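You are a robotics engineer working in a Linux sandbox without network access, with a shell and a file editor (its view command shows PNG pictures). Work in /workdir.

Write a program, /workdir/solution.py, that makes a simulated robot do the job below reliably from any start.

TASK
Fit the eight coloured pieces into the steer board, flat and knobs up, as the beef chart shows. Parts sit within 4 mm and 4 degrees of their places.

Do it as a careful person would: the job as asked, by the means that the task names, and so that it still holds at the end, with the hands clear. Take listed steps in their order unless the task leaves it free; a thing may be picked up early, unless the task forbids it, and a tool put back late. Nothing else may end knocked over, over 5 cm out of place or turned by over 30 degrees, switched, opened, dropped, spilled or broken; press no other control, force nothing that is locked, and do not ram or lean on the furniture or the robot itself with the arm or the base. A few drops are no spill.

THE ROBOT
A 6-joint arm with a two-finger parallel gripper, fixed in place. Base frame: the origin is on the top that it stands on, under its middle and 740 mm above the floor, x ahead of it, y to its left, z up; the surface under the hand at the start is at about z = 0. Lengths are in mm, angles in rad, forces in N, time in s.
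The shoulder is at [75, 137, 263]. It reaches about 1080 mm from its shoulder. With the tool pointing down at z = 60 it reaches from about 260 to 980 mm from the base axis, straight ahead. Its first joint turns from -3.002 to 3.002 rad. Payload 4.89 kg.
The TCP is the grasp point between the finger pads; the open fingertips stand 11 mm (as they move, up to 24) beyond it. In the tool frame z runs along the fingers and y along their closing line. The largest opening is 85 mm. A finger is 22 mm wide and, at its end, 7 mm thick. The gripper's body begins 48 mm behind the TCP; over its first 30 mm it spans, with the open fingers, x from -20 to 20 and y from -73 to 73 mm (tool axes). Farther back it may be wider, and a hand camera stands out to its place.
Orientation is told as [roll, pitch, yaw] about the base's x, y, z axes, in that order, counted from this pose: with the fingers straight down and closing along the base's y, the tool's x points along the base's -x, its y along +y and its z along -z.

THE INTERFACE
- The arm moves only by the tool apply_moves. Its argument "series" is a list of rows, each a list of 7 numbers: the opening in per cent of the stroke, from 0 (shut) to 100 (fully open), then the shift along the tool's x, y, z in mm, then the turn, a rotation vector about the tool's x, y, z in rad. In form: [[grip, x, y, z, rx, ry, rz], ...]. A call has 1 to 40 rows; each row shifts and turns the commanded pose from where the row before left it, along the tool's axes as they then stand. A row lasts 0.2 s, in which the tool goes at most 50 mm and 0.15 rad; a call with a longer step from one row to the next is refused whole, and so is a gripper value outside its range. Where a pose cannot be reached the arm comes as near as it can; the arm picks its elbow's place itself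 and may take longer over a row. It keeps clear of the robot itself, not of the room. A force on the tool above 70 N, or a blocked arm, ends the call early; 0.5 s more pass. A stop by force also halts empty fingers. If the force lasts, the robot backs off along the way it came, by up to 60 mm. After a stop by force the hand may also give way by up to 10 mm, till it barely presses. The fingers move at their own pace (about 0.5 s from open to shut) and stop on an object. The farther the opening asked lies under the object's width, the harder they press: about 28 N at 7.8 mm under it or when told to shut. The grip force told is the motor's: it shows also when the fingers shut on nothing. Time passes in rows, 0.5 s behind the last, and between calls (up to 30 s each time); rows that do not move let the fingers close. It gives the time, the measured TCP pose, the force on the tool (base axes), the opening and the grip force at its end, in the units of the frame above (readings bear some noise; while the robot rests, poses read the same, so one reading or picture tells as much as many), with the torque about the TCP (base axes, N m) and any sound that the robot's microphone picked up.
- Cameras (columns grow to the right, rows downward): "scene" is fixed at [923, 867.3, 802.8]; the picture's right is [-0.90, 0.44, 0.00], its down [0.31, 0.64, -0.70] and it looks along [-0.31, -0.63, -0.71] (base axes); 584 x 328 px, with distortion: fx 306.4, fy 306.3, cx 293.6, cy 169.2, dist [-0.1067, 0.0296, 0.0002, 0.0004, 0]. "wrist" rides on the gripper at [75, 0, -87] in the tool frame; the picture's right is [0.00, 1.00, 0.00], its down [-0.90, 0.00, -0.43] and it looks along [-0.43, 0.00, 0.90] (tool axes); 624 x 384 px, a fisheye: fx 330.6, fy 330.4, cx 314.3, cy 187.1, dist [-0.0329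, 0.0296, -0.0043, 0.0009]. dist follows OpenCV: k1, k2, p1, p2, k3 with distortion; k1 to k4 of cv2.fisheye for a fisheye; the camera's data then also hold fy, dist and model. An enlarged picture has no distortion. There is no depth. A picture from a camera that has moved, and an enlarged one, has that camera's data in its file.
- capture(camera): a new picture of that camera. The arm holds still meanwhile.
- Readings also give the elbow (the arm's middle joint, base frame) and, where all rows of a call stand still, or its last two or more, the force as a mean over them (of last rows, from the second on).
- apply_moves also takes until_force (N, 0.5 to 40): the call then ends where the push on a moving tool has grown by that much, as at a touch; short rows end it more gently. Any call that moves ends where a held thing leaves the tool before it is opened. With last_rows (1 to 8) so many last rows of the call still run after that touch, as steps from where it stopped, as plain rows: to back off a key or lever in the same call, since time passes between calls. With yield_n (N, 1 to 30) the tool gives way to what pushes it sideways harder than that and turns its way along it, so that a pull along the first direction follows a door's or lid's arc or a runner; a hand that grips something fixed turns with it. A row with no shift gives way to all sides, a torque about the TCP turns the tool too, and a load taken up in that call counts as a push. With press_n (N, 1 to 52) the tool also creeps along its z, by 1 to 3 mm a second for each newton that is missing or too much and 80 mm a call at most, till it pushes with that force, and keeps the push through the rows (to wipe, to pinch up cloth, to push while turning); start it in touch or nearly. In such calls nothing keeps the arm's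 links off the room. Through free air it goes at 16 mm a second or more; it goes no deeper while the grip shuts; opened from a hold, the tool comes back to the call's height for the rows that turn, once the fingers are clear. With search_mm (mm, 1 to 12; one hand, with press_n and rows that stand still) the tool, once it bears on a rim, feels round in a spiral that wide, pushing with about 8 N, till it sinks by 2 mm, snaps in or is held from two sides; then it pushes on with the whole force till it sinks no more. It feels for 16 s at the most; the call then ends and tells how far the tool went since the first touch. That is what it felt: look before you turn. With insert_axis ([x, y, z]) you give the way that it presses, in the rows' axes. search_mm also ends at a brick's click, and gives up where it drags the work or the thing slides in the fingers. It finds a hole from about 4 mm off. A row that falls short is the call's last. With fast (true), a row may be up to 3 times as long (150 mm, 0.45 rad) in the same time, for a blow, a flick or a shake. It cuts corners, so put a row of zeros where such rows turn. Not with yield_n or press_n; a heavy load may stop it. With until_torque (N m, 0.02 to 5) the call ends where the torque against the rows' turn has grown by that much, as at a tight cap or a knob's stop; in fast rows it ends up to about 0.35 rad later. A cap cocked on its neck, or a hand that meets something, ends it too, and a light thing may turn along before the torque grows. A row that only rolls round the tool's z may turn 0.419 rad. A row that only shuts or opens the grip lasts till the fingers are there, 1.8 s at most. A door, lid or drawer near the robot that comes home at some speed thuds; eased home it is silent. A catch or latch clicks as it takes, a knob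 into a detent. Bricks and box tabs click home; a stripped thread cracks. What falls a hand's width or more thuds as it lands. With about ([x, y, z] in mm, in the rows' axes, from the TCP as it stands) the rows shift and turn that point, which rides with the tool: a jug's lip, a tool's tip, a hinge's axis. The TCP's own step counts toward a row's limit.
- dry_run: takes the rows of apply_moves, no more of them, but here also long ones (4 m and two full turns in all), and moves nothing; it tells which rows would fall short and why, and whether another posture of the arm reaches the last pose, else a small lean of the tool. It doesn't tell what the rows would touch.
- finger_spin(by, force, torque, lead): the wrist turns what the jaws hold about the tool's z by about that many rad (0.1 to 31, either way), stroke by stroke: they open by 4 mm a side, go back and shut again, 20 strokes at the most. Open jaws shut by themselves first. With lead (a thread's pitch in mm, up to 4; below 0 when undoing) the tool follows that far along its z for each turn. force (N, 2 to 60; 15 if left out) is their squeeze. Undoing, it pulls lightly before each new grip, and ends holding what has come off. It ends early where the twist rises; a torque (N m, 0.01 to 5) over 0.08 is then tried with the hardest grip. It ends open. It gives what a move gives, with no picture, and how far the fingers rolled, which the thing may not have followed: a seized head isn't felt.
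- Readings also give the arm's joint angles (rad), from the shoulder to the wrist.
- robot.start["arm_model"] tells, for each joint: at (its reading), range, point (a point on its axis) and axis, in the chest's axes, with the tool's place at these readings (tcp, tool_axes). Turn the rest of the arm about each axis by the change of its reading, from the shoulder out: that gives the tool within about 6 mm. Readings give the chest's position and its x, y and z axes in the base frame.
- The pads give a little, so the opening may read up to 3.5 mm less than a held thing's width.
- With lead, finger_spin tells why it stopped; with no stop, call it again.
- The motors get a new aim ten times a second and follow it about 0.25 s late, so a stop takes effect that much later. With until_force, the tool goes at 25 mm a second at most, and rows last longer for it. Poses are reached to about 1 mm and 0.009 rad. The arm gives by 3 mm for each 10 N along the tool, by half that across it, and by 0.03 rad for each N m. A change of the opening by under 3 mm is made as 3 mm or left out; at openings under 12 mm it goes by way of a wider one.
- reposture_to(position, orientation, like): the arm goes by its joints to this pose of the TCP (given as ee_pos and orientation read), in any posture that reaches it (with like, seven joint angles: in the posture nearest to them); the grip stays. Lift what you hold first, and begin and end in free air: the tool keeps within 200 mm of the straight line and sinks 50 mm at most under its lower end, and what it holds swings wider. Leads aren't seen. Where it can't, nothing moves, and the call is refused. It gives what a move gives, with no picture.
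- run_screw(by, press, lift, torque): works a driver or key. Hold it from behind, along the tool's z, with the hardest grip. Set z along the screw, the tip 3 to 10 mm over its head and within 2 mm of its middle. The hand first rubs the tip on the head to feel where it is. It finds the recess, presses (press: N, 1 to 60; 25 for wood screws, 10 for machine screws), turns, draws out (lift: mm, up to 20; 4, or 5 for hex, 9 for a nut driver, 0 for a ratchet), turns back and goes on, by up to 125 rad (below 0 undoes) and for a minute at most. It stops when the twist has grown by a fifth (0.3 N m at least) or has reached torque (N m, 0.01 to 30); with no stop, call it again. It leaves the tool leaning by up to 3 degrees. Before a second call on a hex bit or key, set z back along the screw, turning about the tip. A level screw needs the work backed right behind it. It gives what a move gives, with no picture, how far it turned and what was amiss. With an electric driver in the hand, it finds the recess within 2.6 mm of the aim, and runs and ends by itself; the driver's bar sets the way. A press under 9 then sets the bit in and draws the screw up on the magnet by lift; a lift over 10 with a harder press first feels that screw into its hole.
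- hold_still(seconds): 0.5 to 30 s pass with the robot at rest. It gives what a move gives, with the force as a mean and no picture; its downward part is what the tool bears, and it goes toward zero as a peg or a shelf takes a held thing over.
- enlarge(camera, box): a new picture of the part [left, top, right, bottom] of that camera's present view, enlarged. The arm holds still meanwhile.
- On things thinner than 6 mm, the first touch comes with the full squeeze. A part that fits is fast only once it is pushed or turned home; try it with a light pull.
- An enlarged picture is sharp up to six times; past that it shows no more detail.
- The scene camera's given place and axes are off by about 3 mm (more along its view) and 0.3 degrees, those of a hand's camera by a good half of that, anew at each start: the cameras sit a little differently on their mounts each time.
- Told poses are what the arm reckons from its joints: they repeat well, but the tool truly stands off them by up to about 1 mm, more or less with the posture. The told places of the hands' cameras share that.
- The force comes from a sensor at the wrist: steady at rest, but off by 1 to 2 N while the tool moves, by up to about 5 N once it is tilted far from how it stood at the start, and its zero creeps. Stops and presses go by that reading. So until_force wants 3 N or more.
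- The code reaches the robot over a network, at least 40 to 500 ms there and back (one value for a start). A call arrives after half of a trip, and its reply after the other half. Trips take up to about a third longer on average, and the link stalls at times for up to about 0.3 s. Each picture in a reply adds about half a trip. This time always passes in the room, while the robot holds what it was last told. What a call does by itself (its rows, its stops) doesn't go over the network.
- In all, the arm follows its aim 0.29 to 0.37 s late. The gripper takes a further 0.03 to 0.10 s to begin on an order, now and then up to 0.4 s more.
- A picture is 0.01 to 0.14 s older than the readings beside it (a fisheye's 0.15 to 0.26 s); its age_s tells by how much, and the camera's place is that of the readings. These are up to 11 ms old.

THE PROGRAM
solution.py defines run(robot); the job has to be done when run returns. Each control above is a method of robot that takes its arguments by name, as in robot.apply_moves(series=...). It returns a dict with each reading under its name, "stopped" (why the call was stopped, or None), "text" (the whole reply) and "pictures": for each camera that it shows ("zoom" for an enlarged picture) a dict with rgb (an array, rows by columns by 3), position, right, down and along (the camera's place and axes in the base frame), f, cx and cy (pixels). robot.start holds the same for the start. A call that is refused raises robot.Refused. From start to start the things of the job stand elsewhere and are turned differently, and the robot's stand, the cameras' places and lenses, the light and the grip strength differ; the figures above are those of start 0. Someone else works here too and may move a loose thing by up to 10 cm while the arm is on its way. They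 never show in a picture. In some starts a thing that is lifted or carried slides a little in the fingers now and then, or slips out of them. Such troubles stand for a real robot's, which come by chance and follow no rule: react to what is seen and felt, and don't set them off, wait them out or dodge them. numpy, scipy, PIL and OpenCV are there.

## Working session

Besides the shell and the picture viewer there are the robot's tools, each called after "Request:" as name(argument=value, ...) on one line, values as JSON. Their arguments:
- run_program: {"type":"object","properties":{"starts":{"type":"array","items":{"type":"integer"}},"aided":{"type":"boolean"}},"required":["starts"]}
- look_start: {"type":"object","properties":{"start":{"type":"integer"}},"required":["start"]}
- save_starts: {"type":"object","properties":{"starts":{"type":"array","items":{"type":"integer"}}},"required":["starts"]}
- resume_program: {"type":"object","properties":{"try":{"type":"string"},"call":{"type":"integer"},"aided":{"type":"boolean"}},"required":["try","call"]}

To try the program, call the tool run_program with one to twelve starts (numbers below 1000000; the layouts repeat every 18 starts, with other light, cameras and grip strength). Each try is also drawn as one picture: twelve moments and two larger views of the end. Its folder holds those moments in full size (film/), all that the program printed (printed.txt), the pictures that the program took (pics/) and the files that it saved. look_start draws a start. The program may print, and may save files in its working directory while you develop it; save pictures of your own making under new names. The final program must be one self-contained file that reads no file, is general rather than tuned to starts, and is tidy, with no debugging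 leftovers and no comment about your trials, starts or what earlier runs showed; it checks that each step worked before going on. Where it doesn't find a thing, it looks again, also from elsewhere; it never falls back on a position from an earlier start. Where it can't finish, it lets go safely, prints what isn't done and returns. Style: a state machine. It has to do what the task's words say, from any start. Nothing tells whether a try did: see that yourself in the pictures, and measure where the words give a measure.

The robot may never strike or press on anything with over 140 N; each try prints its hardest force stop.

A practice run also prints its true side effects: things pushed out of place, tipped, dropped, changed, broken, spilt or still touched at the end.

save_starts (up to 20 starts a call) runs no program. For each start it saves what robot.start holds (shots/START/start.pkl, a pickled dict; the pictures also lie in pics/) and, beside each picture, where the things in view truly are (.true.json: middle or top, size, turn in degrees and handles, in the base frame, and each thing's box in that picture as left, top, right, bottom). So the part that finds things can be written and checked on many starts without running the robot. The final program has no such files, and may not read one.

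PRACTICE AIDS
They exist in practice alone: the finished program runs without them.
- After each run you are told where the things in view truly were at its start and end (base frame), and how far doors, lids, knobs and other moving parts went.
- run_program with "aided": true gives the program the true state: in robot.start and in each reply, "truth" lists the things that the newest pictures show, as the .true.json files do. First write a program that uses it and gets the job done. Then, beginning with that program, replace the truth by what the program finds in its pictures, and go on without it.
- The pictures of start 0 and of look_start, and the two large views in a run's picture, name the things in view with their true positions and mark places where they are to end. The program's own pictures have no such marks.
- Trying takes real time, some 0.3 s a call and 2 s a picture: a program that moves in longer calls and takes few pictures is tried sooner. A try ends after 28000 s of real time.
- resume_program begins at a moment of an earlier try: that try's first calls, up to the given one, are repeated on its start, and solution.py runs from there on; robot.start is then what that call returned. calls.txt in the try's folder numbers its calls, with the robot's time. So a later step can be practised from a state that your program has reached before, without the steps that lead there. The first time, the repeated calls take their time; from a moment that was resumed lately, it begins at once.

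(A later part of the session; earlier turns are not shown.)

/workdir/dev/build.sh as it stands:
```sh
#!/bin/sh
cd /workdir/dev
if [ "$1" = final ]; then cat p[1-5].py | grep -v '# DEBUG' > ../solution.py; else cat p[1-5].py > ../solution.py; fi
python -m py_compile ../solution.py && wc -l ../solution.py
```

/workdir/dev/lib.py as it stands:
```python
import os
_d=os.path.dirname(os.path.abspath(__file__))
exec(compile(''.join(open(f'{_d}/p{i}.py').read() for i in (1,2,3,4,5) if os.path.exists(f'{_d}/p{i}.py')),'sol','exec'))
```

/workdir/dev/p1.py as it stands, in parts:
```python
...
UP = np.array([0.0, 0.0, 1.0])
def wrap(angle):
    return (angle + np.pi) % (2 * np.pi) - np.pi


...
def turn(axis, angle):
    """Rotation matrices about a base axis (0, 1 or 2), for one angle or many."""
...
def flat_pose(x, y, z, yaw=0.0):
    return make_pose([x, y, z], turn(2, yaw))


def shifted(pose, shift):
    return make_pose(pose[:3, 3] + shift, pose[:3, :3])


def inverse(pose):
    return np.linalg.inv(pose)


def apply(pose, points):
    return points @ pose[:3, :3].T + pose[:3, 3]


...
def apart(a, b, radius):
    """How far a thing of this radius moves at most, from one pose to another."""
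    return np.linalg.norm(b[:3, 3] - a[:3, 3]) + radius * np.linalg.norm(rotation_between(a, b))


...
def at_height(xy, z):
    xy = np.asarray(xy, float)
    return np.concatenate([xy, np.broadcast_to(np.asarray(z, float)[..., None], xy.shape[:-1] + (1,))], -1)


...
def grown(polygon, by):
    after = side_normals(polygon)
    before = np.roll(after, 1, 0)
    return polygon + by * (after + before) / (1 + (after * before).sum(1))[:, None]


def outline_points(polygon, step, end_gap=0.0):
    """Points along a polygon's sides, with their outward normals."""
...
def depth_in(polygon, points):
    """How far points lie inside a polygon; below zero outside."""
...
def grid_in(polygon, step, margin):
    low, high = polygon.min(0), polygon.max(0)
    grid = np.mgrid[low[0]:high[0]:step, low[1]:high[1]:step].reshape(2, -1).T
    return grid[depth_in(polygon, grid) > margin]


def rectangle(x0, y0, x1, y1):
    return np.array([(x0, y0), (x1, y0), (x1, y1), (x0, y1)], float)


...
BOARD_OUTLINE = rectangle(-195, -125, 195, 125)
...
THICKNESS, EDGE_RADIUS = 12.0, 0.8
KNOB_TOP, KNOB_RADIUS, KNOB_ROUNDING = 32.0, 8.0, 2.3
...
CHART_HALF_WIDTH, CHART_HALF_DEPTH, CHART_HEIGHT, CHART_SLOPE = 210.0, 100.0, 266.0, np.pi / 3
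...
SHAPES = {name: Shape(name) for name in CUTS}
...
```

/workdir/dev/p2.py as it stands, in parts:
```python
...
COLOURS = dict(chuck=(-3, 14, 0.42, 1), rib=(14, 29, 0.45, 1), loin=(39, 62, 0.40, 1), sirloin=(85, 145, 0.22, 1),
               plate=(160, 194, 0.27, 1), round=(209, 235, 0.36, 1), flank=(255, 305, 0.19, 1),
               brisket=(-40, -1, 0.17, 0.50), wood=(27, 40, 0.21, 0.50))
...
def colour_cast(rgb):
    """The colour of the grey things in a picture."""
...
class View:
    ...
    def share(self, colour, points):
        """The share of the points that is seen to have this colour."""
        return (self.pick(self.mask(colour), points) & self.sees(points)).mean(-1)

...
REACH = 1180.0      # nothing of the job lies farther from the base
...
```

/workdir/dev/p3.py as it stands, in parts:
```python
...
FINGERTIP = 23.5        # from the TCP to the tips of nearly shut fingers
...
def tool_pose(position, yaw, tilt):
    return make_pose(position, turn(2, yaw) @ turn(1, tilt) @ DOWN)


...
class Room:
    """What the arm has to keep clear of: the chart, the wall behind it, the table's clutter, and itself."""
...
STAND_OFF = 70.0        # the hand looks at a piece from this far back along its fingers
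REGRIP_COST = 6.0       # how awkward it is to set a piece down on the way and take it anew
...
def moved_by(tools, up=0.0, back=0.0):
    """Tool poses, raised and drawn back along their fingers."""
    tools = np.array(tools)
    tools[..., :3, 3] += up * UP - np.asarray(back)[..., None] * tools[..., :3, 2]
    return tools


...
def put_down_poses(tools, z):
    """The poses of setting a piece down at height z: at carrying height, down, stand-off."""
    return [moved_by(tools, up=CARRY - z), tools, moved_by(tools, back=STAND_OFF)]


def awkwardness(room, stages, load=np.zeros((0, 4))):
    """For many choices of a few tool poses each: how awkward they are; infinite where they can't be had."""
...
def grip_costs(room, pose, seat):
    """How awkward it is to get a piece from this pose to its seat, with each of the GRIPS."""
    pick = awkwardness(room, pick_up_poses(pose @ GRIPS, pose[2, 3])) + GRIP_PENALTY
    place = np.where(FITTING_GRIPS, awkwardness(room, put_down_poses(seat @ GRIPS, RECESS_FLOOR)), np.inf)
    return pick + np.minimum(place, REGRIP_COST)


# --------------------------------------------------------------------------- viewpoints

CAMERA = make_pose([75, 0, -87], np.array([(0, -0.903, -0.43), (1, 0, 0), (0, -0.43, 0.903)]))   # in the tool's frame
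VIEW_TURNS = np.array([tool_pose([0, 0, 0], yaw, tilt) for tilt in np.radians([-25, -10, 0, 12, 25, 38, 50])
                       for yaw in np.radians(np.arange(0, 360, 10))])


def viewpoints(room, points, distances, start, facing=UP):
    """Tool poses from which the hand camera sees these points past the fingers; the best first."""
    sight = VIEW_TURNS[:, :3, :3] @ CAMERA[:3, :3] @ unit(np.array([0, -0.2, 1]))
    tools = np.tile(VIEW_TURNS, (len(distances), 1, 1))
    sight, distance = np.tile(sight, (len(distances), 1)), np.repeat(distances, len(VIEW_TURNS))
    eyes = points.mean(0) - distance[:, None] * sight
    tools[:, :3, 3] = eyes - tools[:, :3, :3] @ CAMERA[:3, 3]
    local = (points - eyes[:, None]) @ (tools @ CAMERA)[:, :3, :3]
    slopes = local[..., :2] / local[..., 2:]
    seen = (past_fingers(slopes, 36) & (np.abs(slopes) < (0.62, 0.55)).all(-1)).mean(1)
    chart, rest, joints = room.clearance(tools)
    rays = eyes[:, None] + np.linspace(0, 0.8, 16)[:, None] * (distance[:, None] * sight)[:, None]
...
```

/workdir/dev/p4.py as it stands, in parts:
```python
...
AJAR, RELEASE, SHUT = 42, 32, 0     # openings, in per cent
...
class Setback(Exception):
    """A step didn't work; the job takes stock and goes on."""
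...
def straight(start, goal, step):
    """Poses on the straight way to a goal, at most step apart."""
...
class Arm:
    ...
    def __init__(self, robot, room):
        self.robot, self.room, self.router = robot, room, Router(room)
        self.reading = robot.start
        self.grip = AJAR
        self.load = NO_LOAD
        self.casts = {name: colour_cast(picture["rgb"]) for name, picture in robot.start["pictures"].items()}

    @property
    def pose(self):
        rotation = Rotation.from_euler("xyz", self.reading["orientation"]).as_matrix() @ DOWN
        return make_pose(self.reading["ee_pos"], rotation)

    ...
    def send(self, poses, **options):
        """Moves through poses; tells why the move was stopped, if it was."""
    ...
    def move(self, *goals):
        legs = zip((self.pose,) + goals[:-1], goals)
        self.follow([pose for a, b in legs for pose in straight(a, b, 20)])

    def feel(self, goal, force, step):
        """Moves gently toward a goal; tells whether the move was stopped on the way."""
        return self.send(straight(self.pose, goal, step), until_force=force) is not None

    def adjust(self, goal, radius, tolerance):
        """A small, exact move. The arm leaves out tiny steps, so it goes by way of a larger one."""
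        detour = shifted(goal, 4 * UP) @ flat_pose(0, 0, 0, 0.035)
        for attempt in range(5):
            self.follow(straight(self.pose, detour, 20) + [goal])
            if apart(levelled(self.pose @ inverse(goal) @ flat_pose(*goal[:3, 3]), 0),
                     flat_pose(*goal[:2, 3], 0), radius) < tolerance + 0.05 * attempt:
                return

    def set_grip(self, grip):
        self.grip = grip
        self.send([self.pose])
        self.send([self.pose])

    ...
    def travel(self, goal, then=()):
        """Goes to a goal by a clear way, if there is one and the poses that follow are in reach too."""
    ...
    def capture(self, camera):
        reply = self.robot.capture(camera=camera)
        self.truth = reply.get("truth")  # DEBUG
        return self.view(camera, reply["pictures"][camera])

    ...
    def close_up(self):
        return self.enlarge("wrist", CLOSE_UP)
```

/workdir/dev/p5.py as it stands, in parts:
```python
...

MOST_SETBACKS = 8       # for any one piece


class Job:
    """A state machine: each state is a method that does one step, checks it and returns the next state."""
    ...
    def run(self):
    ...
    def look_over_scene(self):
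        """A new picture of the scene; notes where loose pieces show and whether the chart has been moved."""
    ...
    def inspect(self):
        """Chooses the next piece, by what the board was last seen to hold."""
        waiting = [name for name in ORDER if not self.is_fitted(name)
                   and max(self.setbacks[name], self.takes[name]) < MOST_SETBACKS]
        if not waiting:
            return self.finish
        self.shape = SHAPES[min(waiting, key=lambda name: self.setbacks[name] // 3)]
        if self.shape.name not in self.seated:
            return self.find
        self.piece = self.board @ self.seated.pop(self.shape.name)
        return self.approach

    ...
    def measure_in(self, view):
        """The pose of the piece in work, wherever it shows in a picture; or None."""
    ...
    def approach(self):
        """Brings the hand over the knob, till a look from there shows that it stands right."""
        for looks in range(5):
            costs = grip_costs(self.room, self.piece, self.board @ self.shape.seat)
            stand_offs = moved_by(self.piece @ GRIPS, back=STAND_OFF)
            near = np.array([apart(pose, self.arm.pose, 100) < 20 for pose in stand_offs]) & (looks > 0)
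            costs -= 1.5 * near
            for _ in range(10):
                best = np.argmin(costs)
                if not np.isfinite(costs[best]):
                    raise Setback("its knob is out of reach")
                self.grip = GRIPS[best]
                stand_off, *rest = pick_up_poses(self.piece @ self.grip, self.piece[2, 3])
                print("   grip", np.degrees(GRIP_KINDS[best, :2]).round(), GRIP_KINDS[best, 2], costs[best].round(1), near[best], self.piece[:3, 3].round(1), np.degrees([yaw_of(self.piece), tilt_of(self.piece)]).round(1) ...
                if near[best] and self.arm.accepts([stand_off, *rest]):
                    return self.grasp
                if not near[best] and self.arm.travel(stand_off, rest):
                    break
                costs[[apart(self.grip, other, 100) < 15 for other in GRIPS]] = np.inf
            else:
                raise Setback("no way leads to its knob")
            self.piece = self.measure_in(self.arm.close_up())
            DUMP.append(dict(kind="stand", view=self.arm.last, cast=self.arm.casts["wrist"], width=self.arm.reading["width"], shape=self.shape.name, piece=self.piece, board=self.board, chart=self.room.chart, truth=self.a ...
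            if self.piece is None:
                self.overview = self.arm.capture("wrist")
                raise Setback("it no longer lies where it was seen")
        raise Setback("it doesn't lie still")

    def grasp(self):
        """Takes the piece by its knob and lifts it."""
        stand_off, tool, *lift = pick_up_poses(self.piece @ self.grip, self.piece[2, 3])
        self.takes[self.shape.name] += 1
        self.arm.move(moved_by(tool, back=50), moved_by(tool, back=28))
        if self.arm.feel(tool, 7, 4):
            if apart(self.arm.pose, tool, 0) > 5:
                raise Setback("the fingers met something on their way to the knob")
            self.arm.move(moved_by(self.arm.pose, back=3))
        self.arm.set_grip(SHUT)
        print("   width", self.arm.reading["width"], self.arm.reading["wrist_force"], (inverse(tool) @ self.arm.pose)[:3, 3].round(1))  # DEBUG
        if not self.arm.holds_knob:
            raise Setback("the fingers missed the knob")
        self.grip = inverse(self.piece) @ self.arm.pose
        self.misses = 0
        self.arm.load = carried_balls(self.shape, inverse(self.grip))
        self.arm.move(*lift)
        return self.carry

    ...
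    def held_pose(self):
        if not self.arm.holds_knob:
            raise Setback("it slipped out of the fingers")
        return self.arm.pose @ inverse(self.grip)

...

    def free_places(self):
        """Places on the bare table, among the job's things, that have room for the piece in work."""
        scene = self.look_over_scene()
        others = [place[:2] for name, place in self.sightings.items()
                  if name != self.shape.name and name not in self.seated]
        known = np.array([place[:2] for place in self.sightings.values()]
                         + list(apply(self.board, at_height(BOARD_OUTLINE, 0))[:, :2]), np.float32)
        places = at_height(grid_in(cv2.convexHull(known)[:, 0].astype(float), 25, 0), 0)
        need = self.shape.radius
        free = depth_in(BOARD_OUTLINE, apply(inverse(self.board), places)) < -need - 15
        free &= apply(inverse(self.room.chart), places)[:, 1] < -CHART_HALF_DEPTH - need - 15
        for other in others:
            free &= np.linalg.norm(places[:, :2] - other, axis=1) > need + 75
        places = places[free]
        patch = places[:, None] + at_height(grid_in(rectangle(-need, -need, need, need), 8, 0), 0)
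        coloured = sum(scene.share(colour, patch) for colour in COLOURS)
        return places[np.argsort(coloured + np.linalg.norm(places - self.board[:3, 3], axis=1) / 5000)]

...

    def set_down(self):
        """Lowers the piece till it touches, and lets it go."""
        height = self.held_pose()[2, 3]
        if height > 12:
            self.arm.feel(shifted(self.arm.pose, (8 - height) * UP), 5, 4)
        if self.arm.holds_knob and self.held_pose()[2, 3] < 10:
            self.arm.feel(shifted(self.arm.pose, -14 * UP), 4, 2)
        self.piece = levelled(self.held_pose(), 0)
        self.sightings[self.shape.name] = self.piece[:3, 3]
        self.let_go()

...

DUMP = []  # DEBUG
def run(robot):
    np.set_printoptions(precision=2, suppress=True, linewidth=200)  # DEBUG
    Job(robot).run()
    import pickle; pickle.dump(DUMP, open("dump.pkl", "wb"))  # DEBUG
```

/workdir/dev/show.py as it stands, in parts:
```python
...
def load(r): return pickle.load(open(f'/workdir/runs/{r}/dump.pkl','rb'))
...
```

View /workdir/runs/014_start8/film.png

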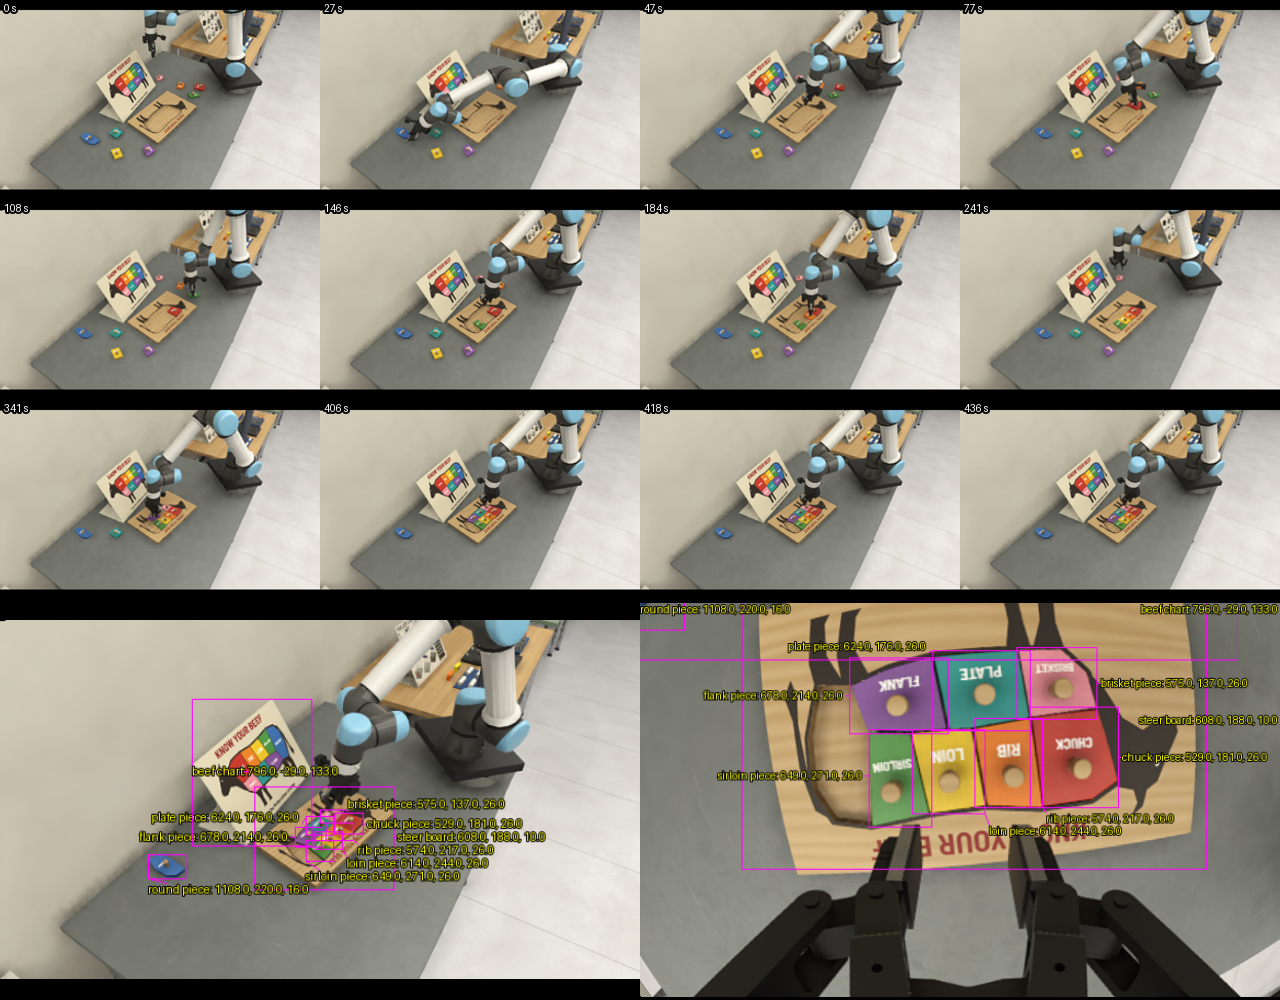

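```bash
cd /workdir/dev; python - <<'E'
import re
s=open('p3.py').read()
s=s.replace('''    return pick + np.minimum(place, REGRIP_COST)
''','''    return pick + np.minimum(place, REGRIP_COST)


def fingertip_touches(shape):
    """Tool poses in a piece's frame that set the edge of the shut fingertips on its face, clear of its knob."""
    turns = np.array([tool_pose([0, 0, 0], yaw, tilt) for tilt in np.radians([10, 25, 38, 45, 52])
                      for yaw in np.radians(np.arange(0, 360, 6))])
    points = at_height(outline_points(grown(shape.outline, -6), 12)[0], THICKNESS)
    tools = np.tile(turns, (len(points), 1, 1))
    tools[:, :3, 3] = np.repeat(points, len(turns), 0) - tools[:, :3, :3] @ (-11, 0, FINGERTIP)
    tips = np.array([(x, 0, FINGERTIP - back) for x in (-11, 0, 11) for back in (0, 10, 20, 30)])
    tips = tips @ tools[:, :3, :3].transpose(0, 2, 1) + tools[:, None, :3, 3]
    return tools[(np.linalg.norm(tips[..., :2], axis=-1) > KNOB_RADIUS + 10).all(1)]


def dragging_poses(tools, shift):
    """The poses of dragging a piece: stand-off, above it, on it, at the end of the way, lifted off."""
    ends = np.array(tools)
    ends[..., :3, 3] += shift
    return [moved_by(tools, 12, STAND_OFF), moved_by(tools, 12), tools, ends, moved_by(ends, 12, 40)]
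''')
open('p3.py','w').write(s)

s=open('p4.py').read()
s=s.replace('''    def adjust(self, goal''','''    def wipe(self, goal, force):
        """Moves to a goal while it presses down."""
        down = self.pose[:3, :3].T @ -UP
        self.send([self.pose] * 3 + straight(self.pose, goal, 6), press_n=force, insert_axis=down.round(3).tolist())

    def adjust(self, goal''')
open('p4.py','w').write(s)

s=open('p5.py').read()
s=s.replace('''                if not np.isfinite(costs[best]):
                    raise Setback("its knob is out of reach")
''','''                if not np.isfinite(costs[best]):
                    return self.draw_nearer
''')
s=s.replace('''    def grasp(self):
''','''    def draw_nearer(self):
        """Drags a piece whose knob is out of reach toward the middle of the table, by the part that is in reach."""
        seat = self.board @ self.shape.seat
        shifts = DRAG * turn(2, np.radians(np.arange(0, 360, 20)))[:, :, 0]
        shifts = shifts[self.has_room(self.piece[:3, 3] + shifts, 0.6)]
        costs = np.array([grip_costs(self.room, shifted(self.piece, shift), seat).min() for shift in shifts])
        touches = self.piece @ fingertip_touches(self.shape)
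        for shift in shifts[np.argsort(costs)[:np.isfinite(costs).sum()][:3]]:
            costs = awkwardness(self.room, dragging_poses(touches, shift))
            print("   drag", shift.round(), costs.min())  # DEBUG
            for best in np.argsort(costs)[:np.isfinite(costs).sum()][:12:4]:
                stand_off, above, touch, end, _ = dragging_poses(touches[best], shift)
                if self.arm.travel(stand_off, [above, touch, end]):
                    return self.drag(touches[best], shift)
        raise Setback("it is out of reach")

    def drag(self, touch, shift):
        """From its stand-off, presses the shut fingertips on the piece and draws it along."""
        piece = self.measure_in(self.arm.close_up())
        if piece is None or apart(piece, self.piece, self.shape.radius) > 20:
            raise Setback("it no longer lies where it was seen")
        self.takes[self.shape.name] += 1
        touch = shifted(touch, (piece @ inverse(self.piece) @ touch - touch)[:3, 3])
        self.arm.set_grip(SHUT)
        self.arm.move(moved_by(touch, 12))
        if not self.arm.feel(shifted(touch, -5 * UP), 4, 2):
            raise Setback("the fingertips missed it")
        print("   touch", (self.arm.pose - touch)[:3, 3], self.arm.reading["wrist_force"])  # DEBUG
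        self.arm.wipe(shifted(self.arm.pose, shift), 8)
        print("   dragged", (self.arm.pose - touch)[:3, 3], self.arm.reading["wrist_force"], self.arm.reading["text"])  # DEBUG
        self.arm.move(moved_by(self.arm.pose, 12), moved_by(self.arm.pose, 25, STAND_OFF))
        self.arm.set_grip(AJAR)
        self.overview = self.arm.close_up()
        return self.find

    def grasp(self):
''')
s=s.replace('''    def free_places(self):
        """Places on the bare table, among the job's things, that have room for the piece in work."""
        scene = self.look_over_scene()
        others = [place[:2] for name, place in self.sightings.items()
                  if name != self.shape.name and name not in self.seated]
        known = np.array([place[:2] for place in self.sightings.values()]
                         + list(apply(self.board, at_height(BOARD_OUTLINE, 0))[:, :2]), np.float32)
        places = at_height(grid_in(cv2.convexHull(known)[:, 0].astype(float), 25, 0), 0)
        need = self.shape.radius
        free = depth_in(BOARD_OUTLINE, apply(inverse(self.board), places)) < -need - 15
        free &= apply(inverse(self.room.chart), places)[:, 1] < -CHART_HALF_DEPTH - need - 15
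        for other in others:
            free &= np.linalg.norm(places[:, :2] - other, axis=1) > need + 75
        places = places[free]
        patch''','''    def has_room(self, places, share):
        """Whether the piece in work can lie at these places, with this share of the room that is liked round it."""
        need = self.shape.radius + 15 * share
        foot = rectangle(-CHART_HALF_WIDTH, -CHART_HALF_DEPTH, CHART_HALF_WIDTH, 1000)
        free = depth_in(BOARD_OUTLINE, apply(inverse(self.board), places)) < -need
        free &= depth_in(foot, apply(inverse(self.room.chart), places)) < -need
        for name, other in self.sightings.items():
            if name != self.shape.name and name not in self.seated:
                free &= np.linalg.norm(places[:, :2] - other[:2], axis=1) > share * (self.shape.radius + 75)
        return free

    def free_places(self):
        """Places on the bare table, among the job's things, that have room for the piece in work."""
        scene = self.look_over_scene()
        known = np.array([place[:2] for place in self.sightings.values()]
                         + list(apply(self.board, at_height(BOARD_OUTLINE, 0))[:, :2]), np.float32)
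        places = at_height(grid_in(cv2.convexHull(known)[:, 0].astype(float), 25, 0), 0)
        places = places[self.has_room(places, 1)]
        need = self.shape.radius
        patch''')
s=s.replace('''MOST_SETBACKS = 8       # for any one piece
''','''MOST_SETBACKS = 8       # for any one piece
DRAG = 80.0             # how far a piece is drawn when its knob is out of reach
''')
s=s.replace('''        if not waiting:
''','''        if len(self.seated) >= STOP_AFTER: waiting = []  # DEBUG
        if not waiting:
''')
s=s.replace('''DUMP = []  # DEBUG
''','''DUMP = []  # DEBUG
STOP_AFTER = 1  # DEBUG
''')
open('p5.py','w').write(s)
E
cat > t_d.py <<'E'
from lib import *
import time
np.set_printoptions(precision=1,suppress=True,linewidth=200)
room=Room(); room.chart=flat_pose(796,-29,0,np.radians(-131))
P=flat_pose(1101.3,228.2,0,np.radians(47)); sh=SHAPES['round']
t=time.time(); T=P@fingertip_touches(sh); print(len(T),time.time()-t)
seat=flat_pose(608,188,0,np.radians(36))@sh.seat
for a in range(80,260,20):
    shift=80*turn(2,np.radians(a))[:,0]
    t=time.time(); g=grip_costs(room,shifted(P,shift),seat).min(); t1=time.time()-t
    c=awkwardness(room,dragging_poses(T,shift)); b=c.argmin()
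    print(a,g,c[b],np.isfinite(c).sum(),apply(T[b],np.array([-11,0,FINGERTIP])),t1,time.time()-t)
E
python t_d.py
```

```text
7828 0.023253202438354492
80 inf inf 0 [1133.4  180.1   12. ] 0.21125245094299316 1.1463770866394043
100 inf inf 0 [1133.4  180.1   12. ] 0.17441177368164062 1.0228271484375
120 15.207473331688064 7.3245388907132964 9 [1057.9  251.    12. ] 0.14341998100280762 1.0288546085357666
140 6.551483533617173 7.3245388907132964 9 [1057.9  251.    12. ] 0.16600322723388672 1.1152174472808838
160 3.3010255227828464 7.3245388907132964 9 [1057.9  251.    12. ] 0.17470479011535645 1.1445202827453613
180 3.3541810724671315 7.3245388907132964 9 [1057.9  251.    12. ] 0.15868878364562988 1.0656013488769531
200 5.992972491826421 7.362040831092526 9 [1057.9  251.    12. ] 0.16624999046325684 1.1035187244415283
220 16.886543763514755 8.299113663309276 9 [1057.9  251.    12. ] 0.16625571250915527 1.101651668548584
240 inf inf 0 [1133.4  180.1   12. ] 0.18198823928833008 1.173516035079956
```

```bash
cd /workdir/dev; ./build.sh
```

```text
1664 ../solution.py
```

Request:
run_program(starts=[8], aided=true)

```text
start 8: the program ran to its end; ended at 97 s after 65 calls; force stops 0; side effects: none; picture: runs/015_start8/film.png
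truly, at the start (base frame, mm): steer board middle [608.0, 188.0, 10.0], turned 36.0 degrees; chuck piece middle [278.0, -25.0, 16.0], turned 54.0 degrees; rib piece middle [409.0, -74.0, 16.0], turned 144.0 degrees; loin piece middle [924.0, 412.0, 16.0], turned 9.0 degrees; sirloin piece middle [351.0, 52.0, 16.0], turned -93.0 degrees; round piece middle [1068.0, 275.0, 16.0], turned 47.0 degrees; flank piece middle [752.0, 429.0, 16.0], turned -69.0 degrees; plate piece middle [914.0, 266.0, 16.0], turned -54.0 degrees; brisket piece middle [539.0, -198.0, 16.0], turned -102.0 degrees; beef chart middle [796.0, -29.0, 133.0], turned -131.0 degrees
truly, at the end (base frame, mm): steer board middle [608.0, 188.0, 10.0], turned 36.0 degrees; chuck piece middle [278.0, -25.0, 16.0], turned 54.0 degrees; rib piece middle [409.0, -74.0, 16.0], turned 144.0 degrees; loin piece middle [924.0, 412.0, 16.0], turned 9.0 degrees; sirloin piece middle [351.0, 52.0, 16.0], turned -93.0 degrees; round piece middle [699.0, 280.0, 26.0], turned 36.0 degrees; flank piece middle [752.0, 429.0, 16.0], turned -69.0 degrees; plate piece middle [914.0, 266.0, 16.0], turned -54.0 degrees; brisket piece middle [539.0, -198.0, 16.0], turned -102.0 degrees; beef chart middle [796.0, -29.0, 133.0], turned -131.0 degrees
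[0] survey None
   chart 1.0 795 [ 1.91  4.64 -4.51]
[7] check None
   board 0.89 881 [608.8 188.1  -4.2] 36.04
[11] inspect None
[11] find round
   loose round 2.04 [1062.1  281.9   -2.1] 0.4
[11] approach round
   grip [120.  42.] 1.0 15.1 False [1062.1  281.9    0. ] [47.3  0. ]
   loose round 2.04 [1064.8  277.    -5. ] 0.1
   grip [120.  42.] 1.0 14.5 True [1064.8  277.     0. ] [47.1  0. ]
[22] grasp round
   width 15.6 [1.7, -1.8, -0.3] [ 0.2  0.1 -0.5]
[31] carry round
   carry cost 0.3479393486148782 False
[31] set_aside round
Setback with the round: the table has no free place
[31] recover round
[54] check round
   board 0.9 978 [605.5 187.6  -4.5] 36.06
[58] inspect round
[58] find round
   loose round 2.04 [1019.1  290.3   -2.2] 0.4
[58] approach round
   grip [120.  28.] 0.0 2.7 False [1019.1  290.3    0. ] [47.1  0. ]
   loose round 2.05 [1019.9  286.1   -4.9] 0.1
   grip [120.  28.] 0.0 1.2 True [1019.9  286.1    0. ] [47.1  0. ]
[64] grasp round
   width 15.6 [1.1, -0.9, 0.4] [0.4 0.1 0.3]
[74] carry round
   carry cost 0.24395895151427005 True
[78] lower round
   sight board 0.98 553 [607.6 187.   -4. ]
   held 0.92/129 [-1.  -1.1  0. ] [ 0.  -0.   0.2] 0.93/136 [-0.4 -0.7  2. ] [ 1.6 -0.8 -0.3]
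[83] align round
   sight board 0.99 614 [607.5 186.7  -4.3]
   align [-0.24 -0.15] 26.5 0.04 error 0.32 room 1.1
   kept 1.0 0.97
[83] insert round
   down 11.5 None [1.1, -0.7, -0.4]
   floor True 9.7 [0.8, -0.7, 0.1] rest [0.4 0. ]
[94] check round
   board 0.92 907 [605.7 187.7  -4.3] 36.06
   seated round 1.0 283 1.0 -0.9 [0.47 0.45] 0.08
[97] inspect round
[97] finish round
Not fitted: chuck, sirloin, rib, loin, brisket, flank, plate
```

```bash
cd /workdir; sed -n 1,40p runs/014_start8/calls.txt | cut -c1-150; cd dev; python - <<'E'
s=open('p5.py').read()
a=s.index('    def has_room(self'); b=s.index('    def set_down(self)')
s=s[:a]+'''    def room_at(self, poses):
        """How much room the piece in work would have at these poses on the table."""
        points = at_height(outline_points(self.shape.outline, 25)[0], 0)
        points = points @ poses[:, :3, :3].transpose(0, 2, 1) + poses[:, None, :3, 3]
        chart = rectangle(-CHART_HALF_WIDTH, -CHART_HALF_DEPTH, CHART_HALF_WIDTH, REACH)
        gaps = [-depth_in(BOARD_OUTLINE, apply(inverse(self.board), points)),
                -depth_in(chart, apply(inverse(self.room.chart), points))]
        gaps += [np.linalg.norm(points[..., :2] - place[:2], axis=-1) - SHAPES[name].radius
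                 for name, place in self.sightings.items() if name != self.shape.name and name not in self.seated]
        return np.min(gaps, 0).min(1)

    def free_poses(self):
        """Poses on the bare table, among the job's things, that have room for the piece in work; and their costs."""
        scene = self.look_over_scene()
        known = np.r_[list(self.sightings.values()), apply(self.board, at_height(grown(BOARD_OUTLINE, 10), 0))]
        places = at_height(grid_in(cv2.convexHull(known[:, :2].astype(np.float32))[:, 0].astype(float), 25, 0), 0)
        places = places[depth_in(BOARD_OUTLINE, apply(inverse(self.board), places)) < -30]
        patches = places[:, None] + at_height(grid_in(rectangle(-45, -45, 45, 45), 8, 0), 0)
        coloured = sum(scene.share(colour, patches) for colour in COLOURS)
        yaws = np.radians(np.arange(0, 360, 15))
        poses = np.array([flat_pose(*place, yaw) for place in places for yaw in yaws])
        room = self.room_at(poses)
        costs = np.repeat(10 * coloured, len(yaws)) + (np.maximum(45 - room, 0) / 25)**2
        costs += np.linalg.norm(poses[:, :3, 3] - self.arm.pose[:3, 3], axis=1) / 600
        return poses[room > 8], costs[room > 8]

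    def set_aside(self):
        """Sets the piece down where it can be taken with a grip that also serves at its seat."""
        self.held_pose()
        poses, costs = self.free_poses()
        if not len(poses):
            raise Setback("the table has no free place")
        costs += awkwardness(self.room, put_down_poses(poses @ self.grip, 0), self.arm.load)
        order = np.argsort(costs)[:np.isfinite(costs).sum()][:300:15]
        seat = self.board @ self.shape.seat
        for index in sorted(order, key=lambda i: costs[i] + grip_costs(self.room, poses[i], seat).min())[:5]:
            over, *rest = put_down_poses(poses[index] @ self.grip, 0)
            print("   aside", len(poses), poses[index][:2, 3].round(), costs[index].round(1))  # DEBUG
            if self.arm.travel(over, rest):
                self.set_down()
                return self.approach
        raise Setback("no way leads to a free place")

'''+s[b:]
s=s.replace('''        shifts = shifts[self.has_room(self.piece[:3, 3] + shifts, 0.6)]
        costs = np.array([grip_costs(self.room, shifted(self.piece, shift), seat).min() for shift in shifts])
''','''        ends = np.array([shifted(self.piece, shift) for shift in shifts])
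        costs = np.array([grip_costs(self.room, end, seat).min() for end in ends])
        costs += (np.maximum(15 - self.room_at(ends), 0) / 5)**2
''')
open('p5.py','w').write(s)
s=open('p4.py').read()
s=s.replace('''        self.casts = {name: colour_cast(picture["rgb"]) for name, picture in robot.start["pictures"].items()}
''','''        if len(robot.start.get("pictures", {})) < 2: robot.start["pictures"] = {c: robot.capture(camera=c)["pictures"][c] for c in ("scene", "wrist")}  # DEBUG
        self.casts = {name: colour_cast(picture["rgb"]) for name, picture in robot.start["pictures"].items()}
''')
open('p4.py','w').write(s)
E
./build.sh
```

```text
1 2.0 s apply_moves
2 2.2 s capture
3 2.7 s capture
4 3.9 s dry_run
5 7.0 s apply_moves
6 7.2 s enlarge
7 7.6 s dry_run
8 10.7 s apply_moves
9 10.9 s enlarge
10 11.4 s capture
11 12.0 s enlarge
12 12.6 s dry_run
13 21.5 s apply_moves
14 21.7 s enlarge
15 22.4 s dry_run
16 24.5 s apply_moves
17 26.8 s apply_moves
18 28.1 s apply_moves
19 29.1 s apply_moves
20 30.6 s apply_moves
21 31.7 s apply_moves
22 33.3 s apply_moves
23 35.2 s apply_moves
24 36.3 s apply_moves
25 37.3 s apply_moves
26 37.5 s dry_run
27 41.6 s apply_moves
28 41.8 s enlarge
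29 42.3 s capture
30 42.8 s enlarge
31 44.3 s apply_moves
32 45.4 s apply_moves
33 45.6 s dry_run
34 47.5 s apply_moves
35 47.7 s enlarge
36 48.2 s capture
37 48.7 s enlarge
38 50.3 s apply_moves
39 51.3 s apply_moves
40 51.6 s dry_run
1668 ../solution.py
```

Request:
resume_program(try="014_start8", call=28, aided=true)

```text
start 8: the program ran to its end; ended at 115 s after 50 calls; force stops 0; side effects: none; picture: runs/016_start8/film.png
truly, at the start (base frame, mm): steer board middle [608.0, 188.0, 10.0], turned 36.0 degrees; chuck piece middle [278.0, -25.0, 16.0], turned 54.0 degrees; rib piece middle [409.0, -74.0, 16.0], turned 144.0 degrees; loin piece middle [924.0, 412.0, 16.0], turned 9.0 degrees; sirloin piece middle [351.0, 52.0, 16.0], turned -93.0 degrees; round piece middle [1068.0, 275.0, 16.0], turned 47.0 degrees; flank piece middle [752.0, 429.0, 16.0], turned -69.0 degrees; plate piece middle [914.0, 266.0, 16.0], turned -54.0 degrees; brisket piece middle [539.0, -198.0, 16.0], turned -102.0 degrees; beef chart middle [796.0, -29.0, 133.0], turned -131.0 degrees
truly, at the end (base frame, mm): steer board middle [608.0, 188.0, 10.0], turned 36.0 degrees; chuck piece middle [278.0, -25.0, 16.0], turned 54.0 degrees; rib piece middle [409.0, -74.0, 16.0], turned 144.0 degrees; loin piece middle [924.0, 412.0, 16.0], turned 9.0 degrees; sirloin piece middle [351.0, 52.0, 16.0], turned -93.0 degrees; round piece middle [699.0, 279.0, 26.0], turned 36.0 degrees; flank piece middle [752.0, 429.0, 16.0], turned -69.0 degrees; plate piece middle [914.0, 266.0, 16.0], turned -54.0 degrees; brisket piece middle [539.0, -198.0, 16.0], turned -102.0 degrees; beef chart middle [796.0, -29.0, 133.0], turned -131.0 degrees
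[42] survey None
   chart 1.0 795 [ 5.14  5.37 -4.65]
[50] check None
   board 0.9 995 [605.7 187.6  -4.4] 36.04
[54] inspect None
[54] find round
   loose round 2.05 [1101.3  228.2   -1.8] 0.3
[54] approach round
[54] draw_nearer round
   drag [-75.  27.   0.] 6.498043348520146
   loose round 2.04 [1104.3  222.    -4.5] 0.0
   touch [0.76 0.59 0.2 ] [2.5, -1.3, 0.0]
   dragged [-73.34  27.89   0.  ] [4.6, -2.0, 7.6] time: 73.8
ee_pos: [979.3, 276.0, 36.4]
orientation: [-0.01, 0.794, 2.709]
wrist_force: [4.6, -2.0, 7.6]
torque: [0.05, 0.06, 0.02]
width: 0.0
grip_force: 25.2
joint angles: [0.265, 1.358, 0.0, 0.775, 2.801, 2.039, -2.613]
elbow: [458.9, 116.0, 353.0]
joints allow a turn about the tool's z of: [5.585, -0.349]
chest position: [0.1, -0.1, 262.8]
chest axes: [[1.0, 0.0, 0.0003], [0.0, 1.0, 0.0001], [-0.0003, -0.0001, 1.0]]
[78] find round
   loose round 2.04 [1030.2  249.3   -4.7] 0.0
[78] approach round
   grip [110.  28.] 0.0 3.7 False [1030.2  249.3    0. ] [47.4  0. ]
   loose round 2.05 [1028.3  250.2   -5. ] 0.1
   grip [110.  28.] 0.0 1.8 True [1028.3  250.2    0. ] [47.6  0. ]
[82] grasp round
   width 15.6 [0.5, -0.8, -0.7] [ 0.4 -0.4  0. ]
[92] carry round
   carry cost 0.2245830163036922 True
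[96] lower round
   sight board 0.99 626 [607.2 186.9  -4.3]
   held 0.97/123 [-0.9 -0.4 -0.1] [ 0.  -0.   0.3] 0.98/138 [-1.1 -0.6 -0.7] [0.  0.2 0.4]
[100] align round
   sight board 1.0 656 [607.2 186.7  -3.9]
   align [-0.11 -0.19] 26.5 -0.06 error 0.27 room 1.1
   kept 1.0 1.0
[100] insert round
   down 11.6 None [1.2, -0.5, -0.8]
   floor True 9.4 [1.1, -0.6, 0.7] rest [0.4 0. ]
[112] check round
   board 0.91 898 [606.  187.5  -4.5] 36.09
   seated round 1.0 283 1.0 -1.2 [-0.37 -0.11] 0.06
[114] inspect round
[114] finish round
Not fitted: chuck, sirloin, rib, loin, brisket, flank, plate
```

```bash
cd /workdir/dev; python - <<'E'
s=open('p5.py').read()
s=s.replace("STOP_AFTER = 1  # DEBUG\n","""STOP_AFTER = 9  # DEBUG
import builtins  # DEBUG
LOG = []  # DEBUG
def print(*a):  # DEBUG
    line = " ".join(map(str, a)); LOG.append(line)  # DEBUG
    if not line.startswith((" ", "[")) or __name__ == "lib": builtins.print(line[:150])  # DEBUG
def verdict(truth):  # DEBUG
    T = {t["name"].split()[0]: t for t in truth}  # DEBUG
    B = flat_pose(*T["steer"]["centre"][:2], 0, np.radians(T["steer"]["yaw"])); out = []  # DEBUG
    for n, sh in SHAPES.items():  # DEBUG
        if n not in T: out.append(n + "?"); continue  # DEBUG
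        e = apply(inverse(B), np.array(T[n]["centre"])) - (*((sh.outline.min(0) + sh.outline.max(0)) / 2 + sh.home), 26)  # DEBUG
        out.append(f"{np.linalg.norm(e):.1f}/{np.degrees(wrap(np.radians(T[n]['yaw'] - T['steer']['yaw']))):.0f}")  # DEBUG
    print("TRUTH", *out)  # DEBUG
""")
s=s.replace("""    Job(robot).run()
""","""    import atexit; atexit.register(lambda: open("log.txt", "w").write("\\n".join(LOG)))  # DEBUG
    Job(robot).run()
    if "truth" in robot.start: verdict(robot.capture(camera="wrist")["truth"])  # DEBUG
    open("log.txt", "w").write("\\n".join(LOG))  # DEBUG
""")
open('p5.py','w').write(s)
E
python - <<'E'
import pickle
d=pickle.load(open('/workdir/runs/016_start8/dump.pkl','rb'))
print(type(d[-1]['truth']), str(d[-1]['truth'])[:300])
E
./build.sh
```

```text
<class 'list'> [{'name': 'steer board', 'centre': [608.0, 188.0, 10.0], 'size': [390.0, 250.0, 20.0], 'yaw': 36.0, 'tilt': 0, 'foot_top_z': [0.0, 20.0]}, {'name': 'chuck piece', 'centre': [278.0, -25.0, 16.0], 'size': [74.0, 77.0, 32.0], 'yaw': 54.0, 'tilt': 0, 'foot_top_z': [0.0, 32.0]}, {'name': 'rib piece', 'ce
1684 ../solution.py
```

Request:
run_program(starts=[1,4,5,6,9,10], aided=true)

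```text
start 1: the program ran to its end; ended at 322 s after 239 calls; force stops 0; side effects: none; picture: runs/017_start1/film.png
truly, at the start (base frame, mm): steer board middle [584.0, 126.0, 10.0], turned -142.0 degrees; chuck piece middle [277.0, -73.0, 16.0], turned 173.0 degrees; rib piece middle [390.0, -36.0, 16.0], turned -131.0 degrees; loin piece middle [693.0, 398.0, 16.0], turned 36.0 degrees; sirloin piece middle [443.0, -184.0, 16.0], turned 37.0 degrees; round piece middle [894.0, 387.0, 16.0], turned 80.0 degrees; flank piece middle [751.0, 531.0, 16.0], turned 149.0 degrees; plate piece middle [849.0, 262.0, 16.0], turned 176.0 degrees; brisket piece middle [364.0, -263.0, 16.0], turned -177.0 degrees
truly, at the end (base frame, mm): steer board middle [584.0, 126.0, 10.0], turned -142.0 degrees; chuck piece middle [663.0, 135.0, 26.0], turned -143.0 degrees; rib piece middle [619.0, 98.0, 26.0], turned -142.0 degrees; loin piece middle [579.0, 70.0, 26.0], turned -143.0 degrees; sirloin piece middle [544.0, 42.0, 26.0], turned -142.0 degrees; round piece middle [495.0, 33.0, 26.0], turned -142.0 degrees; flank piece middle [515.0, 99.0, 26.0], turned -143.0 degrees; plate piece middle [568.0, 139.0, 26.0], turned -142.0 degrees; brisket piece middle [616.0, 178.0, 26.0], turned -142.0 degrees; beef chart middle [776.0, -113.0, 133.0], turned -141.0 degrees
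All eight pieces are in the board.
TRUTH 0.6/-1 1.1/0 1.0/-1 0.8/0 1.1/0 0.9/-1 0.4/0 0.3/0

start 4: the program ran to its end; ended at 436 s after 257 calls; force stops 0; side effects: none; picture: runs/017_start4/film.png
truly, at the start (base frame, mm): steer board middle [415.0, -589.0, 10.0], turned 5.0 degrees; chuck piece middle [114.0, -294.0, 16.0], turned -90.0 degrees; rib piece middle [443.0, -348.0, 16.0], turned 145.0 degrees; loin piece middle [284.0, -840.0, 16.0], turned 31.0 degrees; sirloin piece middle [133.0, -549.0, 16.0], turned -2.0 degrees; round piece middle [138.0, -994.0, 16.0], turned -127.0 degrees; flank piece middle [322.0, -976.0, 16.0], turned -56.0 degrees; plate piece middle [122.0, -826.0, 16.0], turned 60.0 degrees; brisket piece middle [400.0, -183.0, 16.0], turned -81.0 degrees
truly, at the end (base frame, mm): steer board middle [415.0, -589.0, 10.0], turned 5.0 degrees; chuck piece middle [344.0, -554.0, 26.0], turned 5.0 degrees; rib piece middle [401.0, -547.0, 26.0], turned 5.0 degrees; loin piece middle [449.0, -544.0, 26.0], turned 5.0 degrees; sirloin piece middle [493.0, -540.0, 26.0], turned 5.0 degrees; round piece middle [539.0, -558.0, 26.0], turned 5.0 degrees; flank piece middle [487.0, -603.0, 26.0], turned 5.0 degrees; plate piece middle [422.0, -608.0, 26.0], turned 5.0 degrees; brisket piece middle [360.0, -615.0, 26.0], turned 5.0 degrees
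Setback with the brisket: the fingers missed the knob
All eight pieces are in the board.
TRUTH 0.2/0 0.8/0 0.5/0 0.7/0 1.0/0 0.5/0 0.6/0 0.3/0

start 5: the program ran to its end; ended at 365 s after 259 calls; force stops 0; side effects: none; picture: runs/017_start5/film.png
truly, at the start (base frame, mm): steer board middle [574.0, 339.0, 10.0], turned -38.0 degrees; chuck piece middle [357.0, 174.0, 16.0], turned 43.0 degrees; rib piece middle [353.0, -155.0, 16.0], turned -175.0 degrees; loin piece middle [813.0, 402.0, 16.0], turned -83.0 degrees; sirloin piece middle [442.0, -28.0, 16.0], turned -106.0 degrees; round piece middle [949.0, 526.0, 16.0], turned -176.0 degrees; flank piece middle [752.0, 645.0, 16.0], turned 60.0 degrees; plate piece middle [909.0, 337.0, 16.0], turned -172.0 degrees; brisket piece middle [383.0, 58.0, 16.0], turned 61.0 degrees; beef chart middle [811.0, 44.0, 133.0], turned -131.0 degrees
truly, at the end (base frame, mm): steer board middle [574.0, 339.0, 10.0], turned -38.0 degrees; chuck piece middle [546.0, 414.0, 26.0], turned -38.0 degrees; rib piece middle [592.0, 380.0, 26.0], turned -38.0 degrees; loin piece middle [630.0, 349.0, 26.0], turned -38.0 degrees; sirloin piece middle [665.0, 322.0, 26.0], turned -38.0 degrees; round piece middle [687.0, 277.0, 26.0], turned -38.0 degrees; flank piece middle [618.0, 280.0, 26.0], turned -38.0 degrees; plate piece middle [566.0, 321.0, 26.0], turned -37.0 degrees; brisket piece middle [516.0, 357.0, 26.0], turned -38.0 degrees; beef chart middle [811.0, 44.0, 133.0], turned -131.0 degrees
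All eight pieces are in the board.
TRUTH 1.2/0 1.6/0 1.0/0 1.2/0 1.2/0 0.9/0 0.9/1 0.2/0

start 6: the program ran to its end; ended at 360 s after 256 calls; force stops 0; side effects: none; picture: runs/017_start6/film.png
truly, at the start (base frame, mm): steer board middle [616.0, -261.0, 10.0], turned 176.0 degrees; chuck piece middle [132.0, -263.0, 16.0], turned 127.0 degrees; rib piece middle [287.0, -153.0, 16.0], turned 17.0 degrees; loin piece middle [915.0, -275.0, 16.0], turned 82.0 degrees; sirloin piece middle [270.0, -335.0, 16.0], turned 110.0 degrees; round piece middle [1033.0, -337.0, 16.0], turned 134.0 degrees; flank piece middle [924.0, -98.0, 16.0], turned -10.0 degrees; plate piece middle [884.0, -409.0, 16.0], turned -168.0 degrees; brisket piece middle [129.0, -385.0, 16.0], turned 31.0 degrees; beef chart middle [531.0, -558.0, 133.0], turned 175.0 degrees
truly, at the end (base frame, mm): steer board middle [616.0, -261.0, 10.0], turned 176.0 degrees; chuck piece middle [681.0, -307.0, 26.0], turned 176.0 degrees; rib piece middle [623.0, -306.0, 26.0], turned 176.0 degrees; loin piece middle [576.0, -300.0, 26.0], turned 176.0 degrees; sirloin piece middle [530.0, -297.0, 26.0], turned 176.0 degrees; round piece middle [488.0, -272.0, 26.0], turned 176.0 degrees; flank piece middle [546.0, -236.0, 26.0], turned 176.0 degrees; plate piece middle [612.0, -241.0, 26.0], turned 176.0 degrees; brisket piece middle [674.0, -243.0, 26.0], turned 176.0 degrees; beef chart middle [531.0, -558.0, 133.0], turned 175.0 degrees
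All eight pieces are in the board.
TRUTH 0.7/0 1.6/0 0.4/0 0.9/0 0.4/0 0.7/0 0.5/0 0.7/0

start 9: the program ran to its end; ended at 488 s after 285 calls; force stops 0; side effects: none; picture: runs/017_start9/film.png
truly, at the start (base frame, mm): steer board middle [570.0, 184.0, 10.0], turned -134.0 degrees; chuck piece middle [228.0, -98.0, 16.0], turned -55.0 degrees; rib piece middle [366.0, -7.0, 16.0], turned 179.0 degrees; loin piece middle [820.0, 518.0, 16.0], turned -161.0 degrees; sirloin piece middle [380.0, -230.0, 16.0], turned 28.0 degrees; round piece middle [939.0, 378.0, 16.0], turned 129.0 degrees; flank piece middle [574.0, 509.0, 16.0], turned 63.0 degrees; plate piece middle [806.0, 315.0, 16.0], turned -177.0 degrees; brisket piece middle [234.0, -233.0, 16.0], turned -119.0 degrees; beef chart middle [806.0, -29.0, 133.0], turned -128.0 degrees
truly, at the end (base frame, mm): steer board middle [570.0, 184.0, 10.0], turned -134.0 degrees; chuck piece middle [647.0, 204.0, 26.0], turned -134.0 degrees; rib piece middle [609.0, 160.0, 26.0], turned -134.0 degrees; loin piece middle [574.0, 127.0, 26.0], turned -134.0 degrees; sirloin piece middle [543.0, 95.0, 26.0], turned -133.0 degrees; round piece middle [496.0, 78.0, 26.0], turned -133.0 degrees; flank piece middle [506.0, 146.0, 26.0], turned -134.0 degrees; plate piece middle [552.0, 194.0, 26.0], turned -134.0 degrees; brisket piece middle [594.0, 240.0, 26.0], turned -133.0 degrees; beef chart middle [806.0, -29.0, 133.0], turned -128.0 degrees
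Setback with the round: a move ended early (stopped in row 5: the held thing left the tool; the commanded pose is now the measured one)
All eight pieces are in the board.
TRUTH 0.6/0 1.8/0 1.2/0 0.9/1 1.1/1 1.1/0 0.3/0 0.3/1

start 10: the program ran to its end; ended at 362 s after 256 calls; force stops 0; side effects: none; picture: runs/017_start10/film.png
truly, at the start (base frame, mm): steer board middle [489.0, 59.0, 10.0], turned 127.0 degrees; chuck piece middle [201.0, -367.0, 16.0], turned 50.0 degrees; rib piece middle [321.0, -115.0, 16.0], turned -30.0 degrees; loin piece middle [529.0, 374.0, 16.0], turned 40.0 degrees; sirloin piece middle [404.0, -194.0, 16.0], turned -81.0 degrees; round piece middle [916.0, 323.0, 16.0], turned -3.0 degrees; flank piece middle [772.0, 281.0, 16.0], turned 79.0 degrees; plate piece middle [722.0, 148.0, 16.0], turned 162.0 degrees; brisket piece middle [401.0, -330.0, 16.0], turned 59.0 degrees; beef chart middle [695.0, -245.0, 133.0], turned -136.0 degrees
truly, at the end (base frame, mm): steer board middle [489.0, 59.0, 10.0], turned 127.0 degrees; chuck piece middle [497.0, -19.0, 26.0], turned 127.0 degrees; rib piece middle [461.0, 25.0, 26.0], turned 127.0 degrees; loin piece middle [434.0, 65.0, 26.0], turned 127.0 degrees; sirloin piece middle [406.0, 100.0, 26.0], turned 127.0 degrees; round piece middle [397.0, 149.0, 26.0], turned 127.0 degrees; flank piece middle [462.0, 128.0, 26.0], turned 127.0 degrees; plate piece middle [503.0, 75.0, 26.0], turned 127.0 degrees; brisket piece middle [542.0, 26.0, 26.0], turned 127.0 degrees; beef chart middle [695.0, -245.0, 133.0], turned -136.0 degrees
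All eight pieces are in the board.
TRUTH 0.6/0 0.8/0 1.3/0 0.2/0 0.3/0 0.5/0 1.0/0 1.7/0
```

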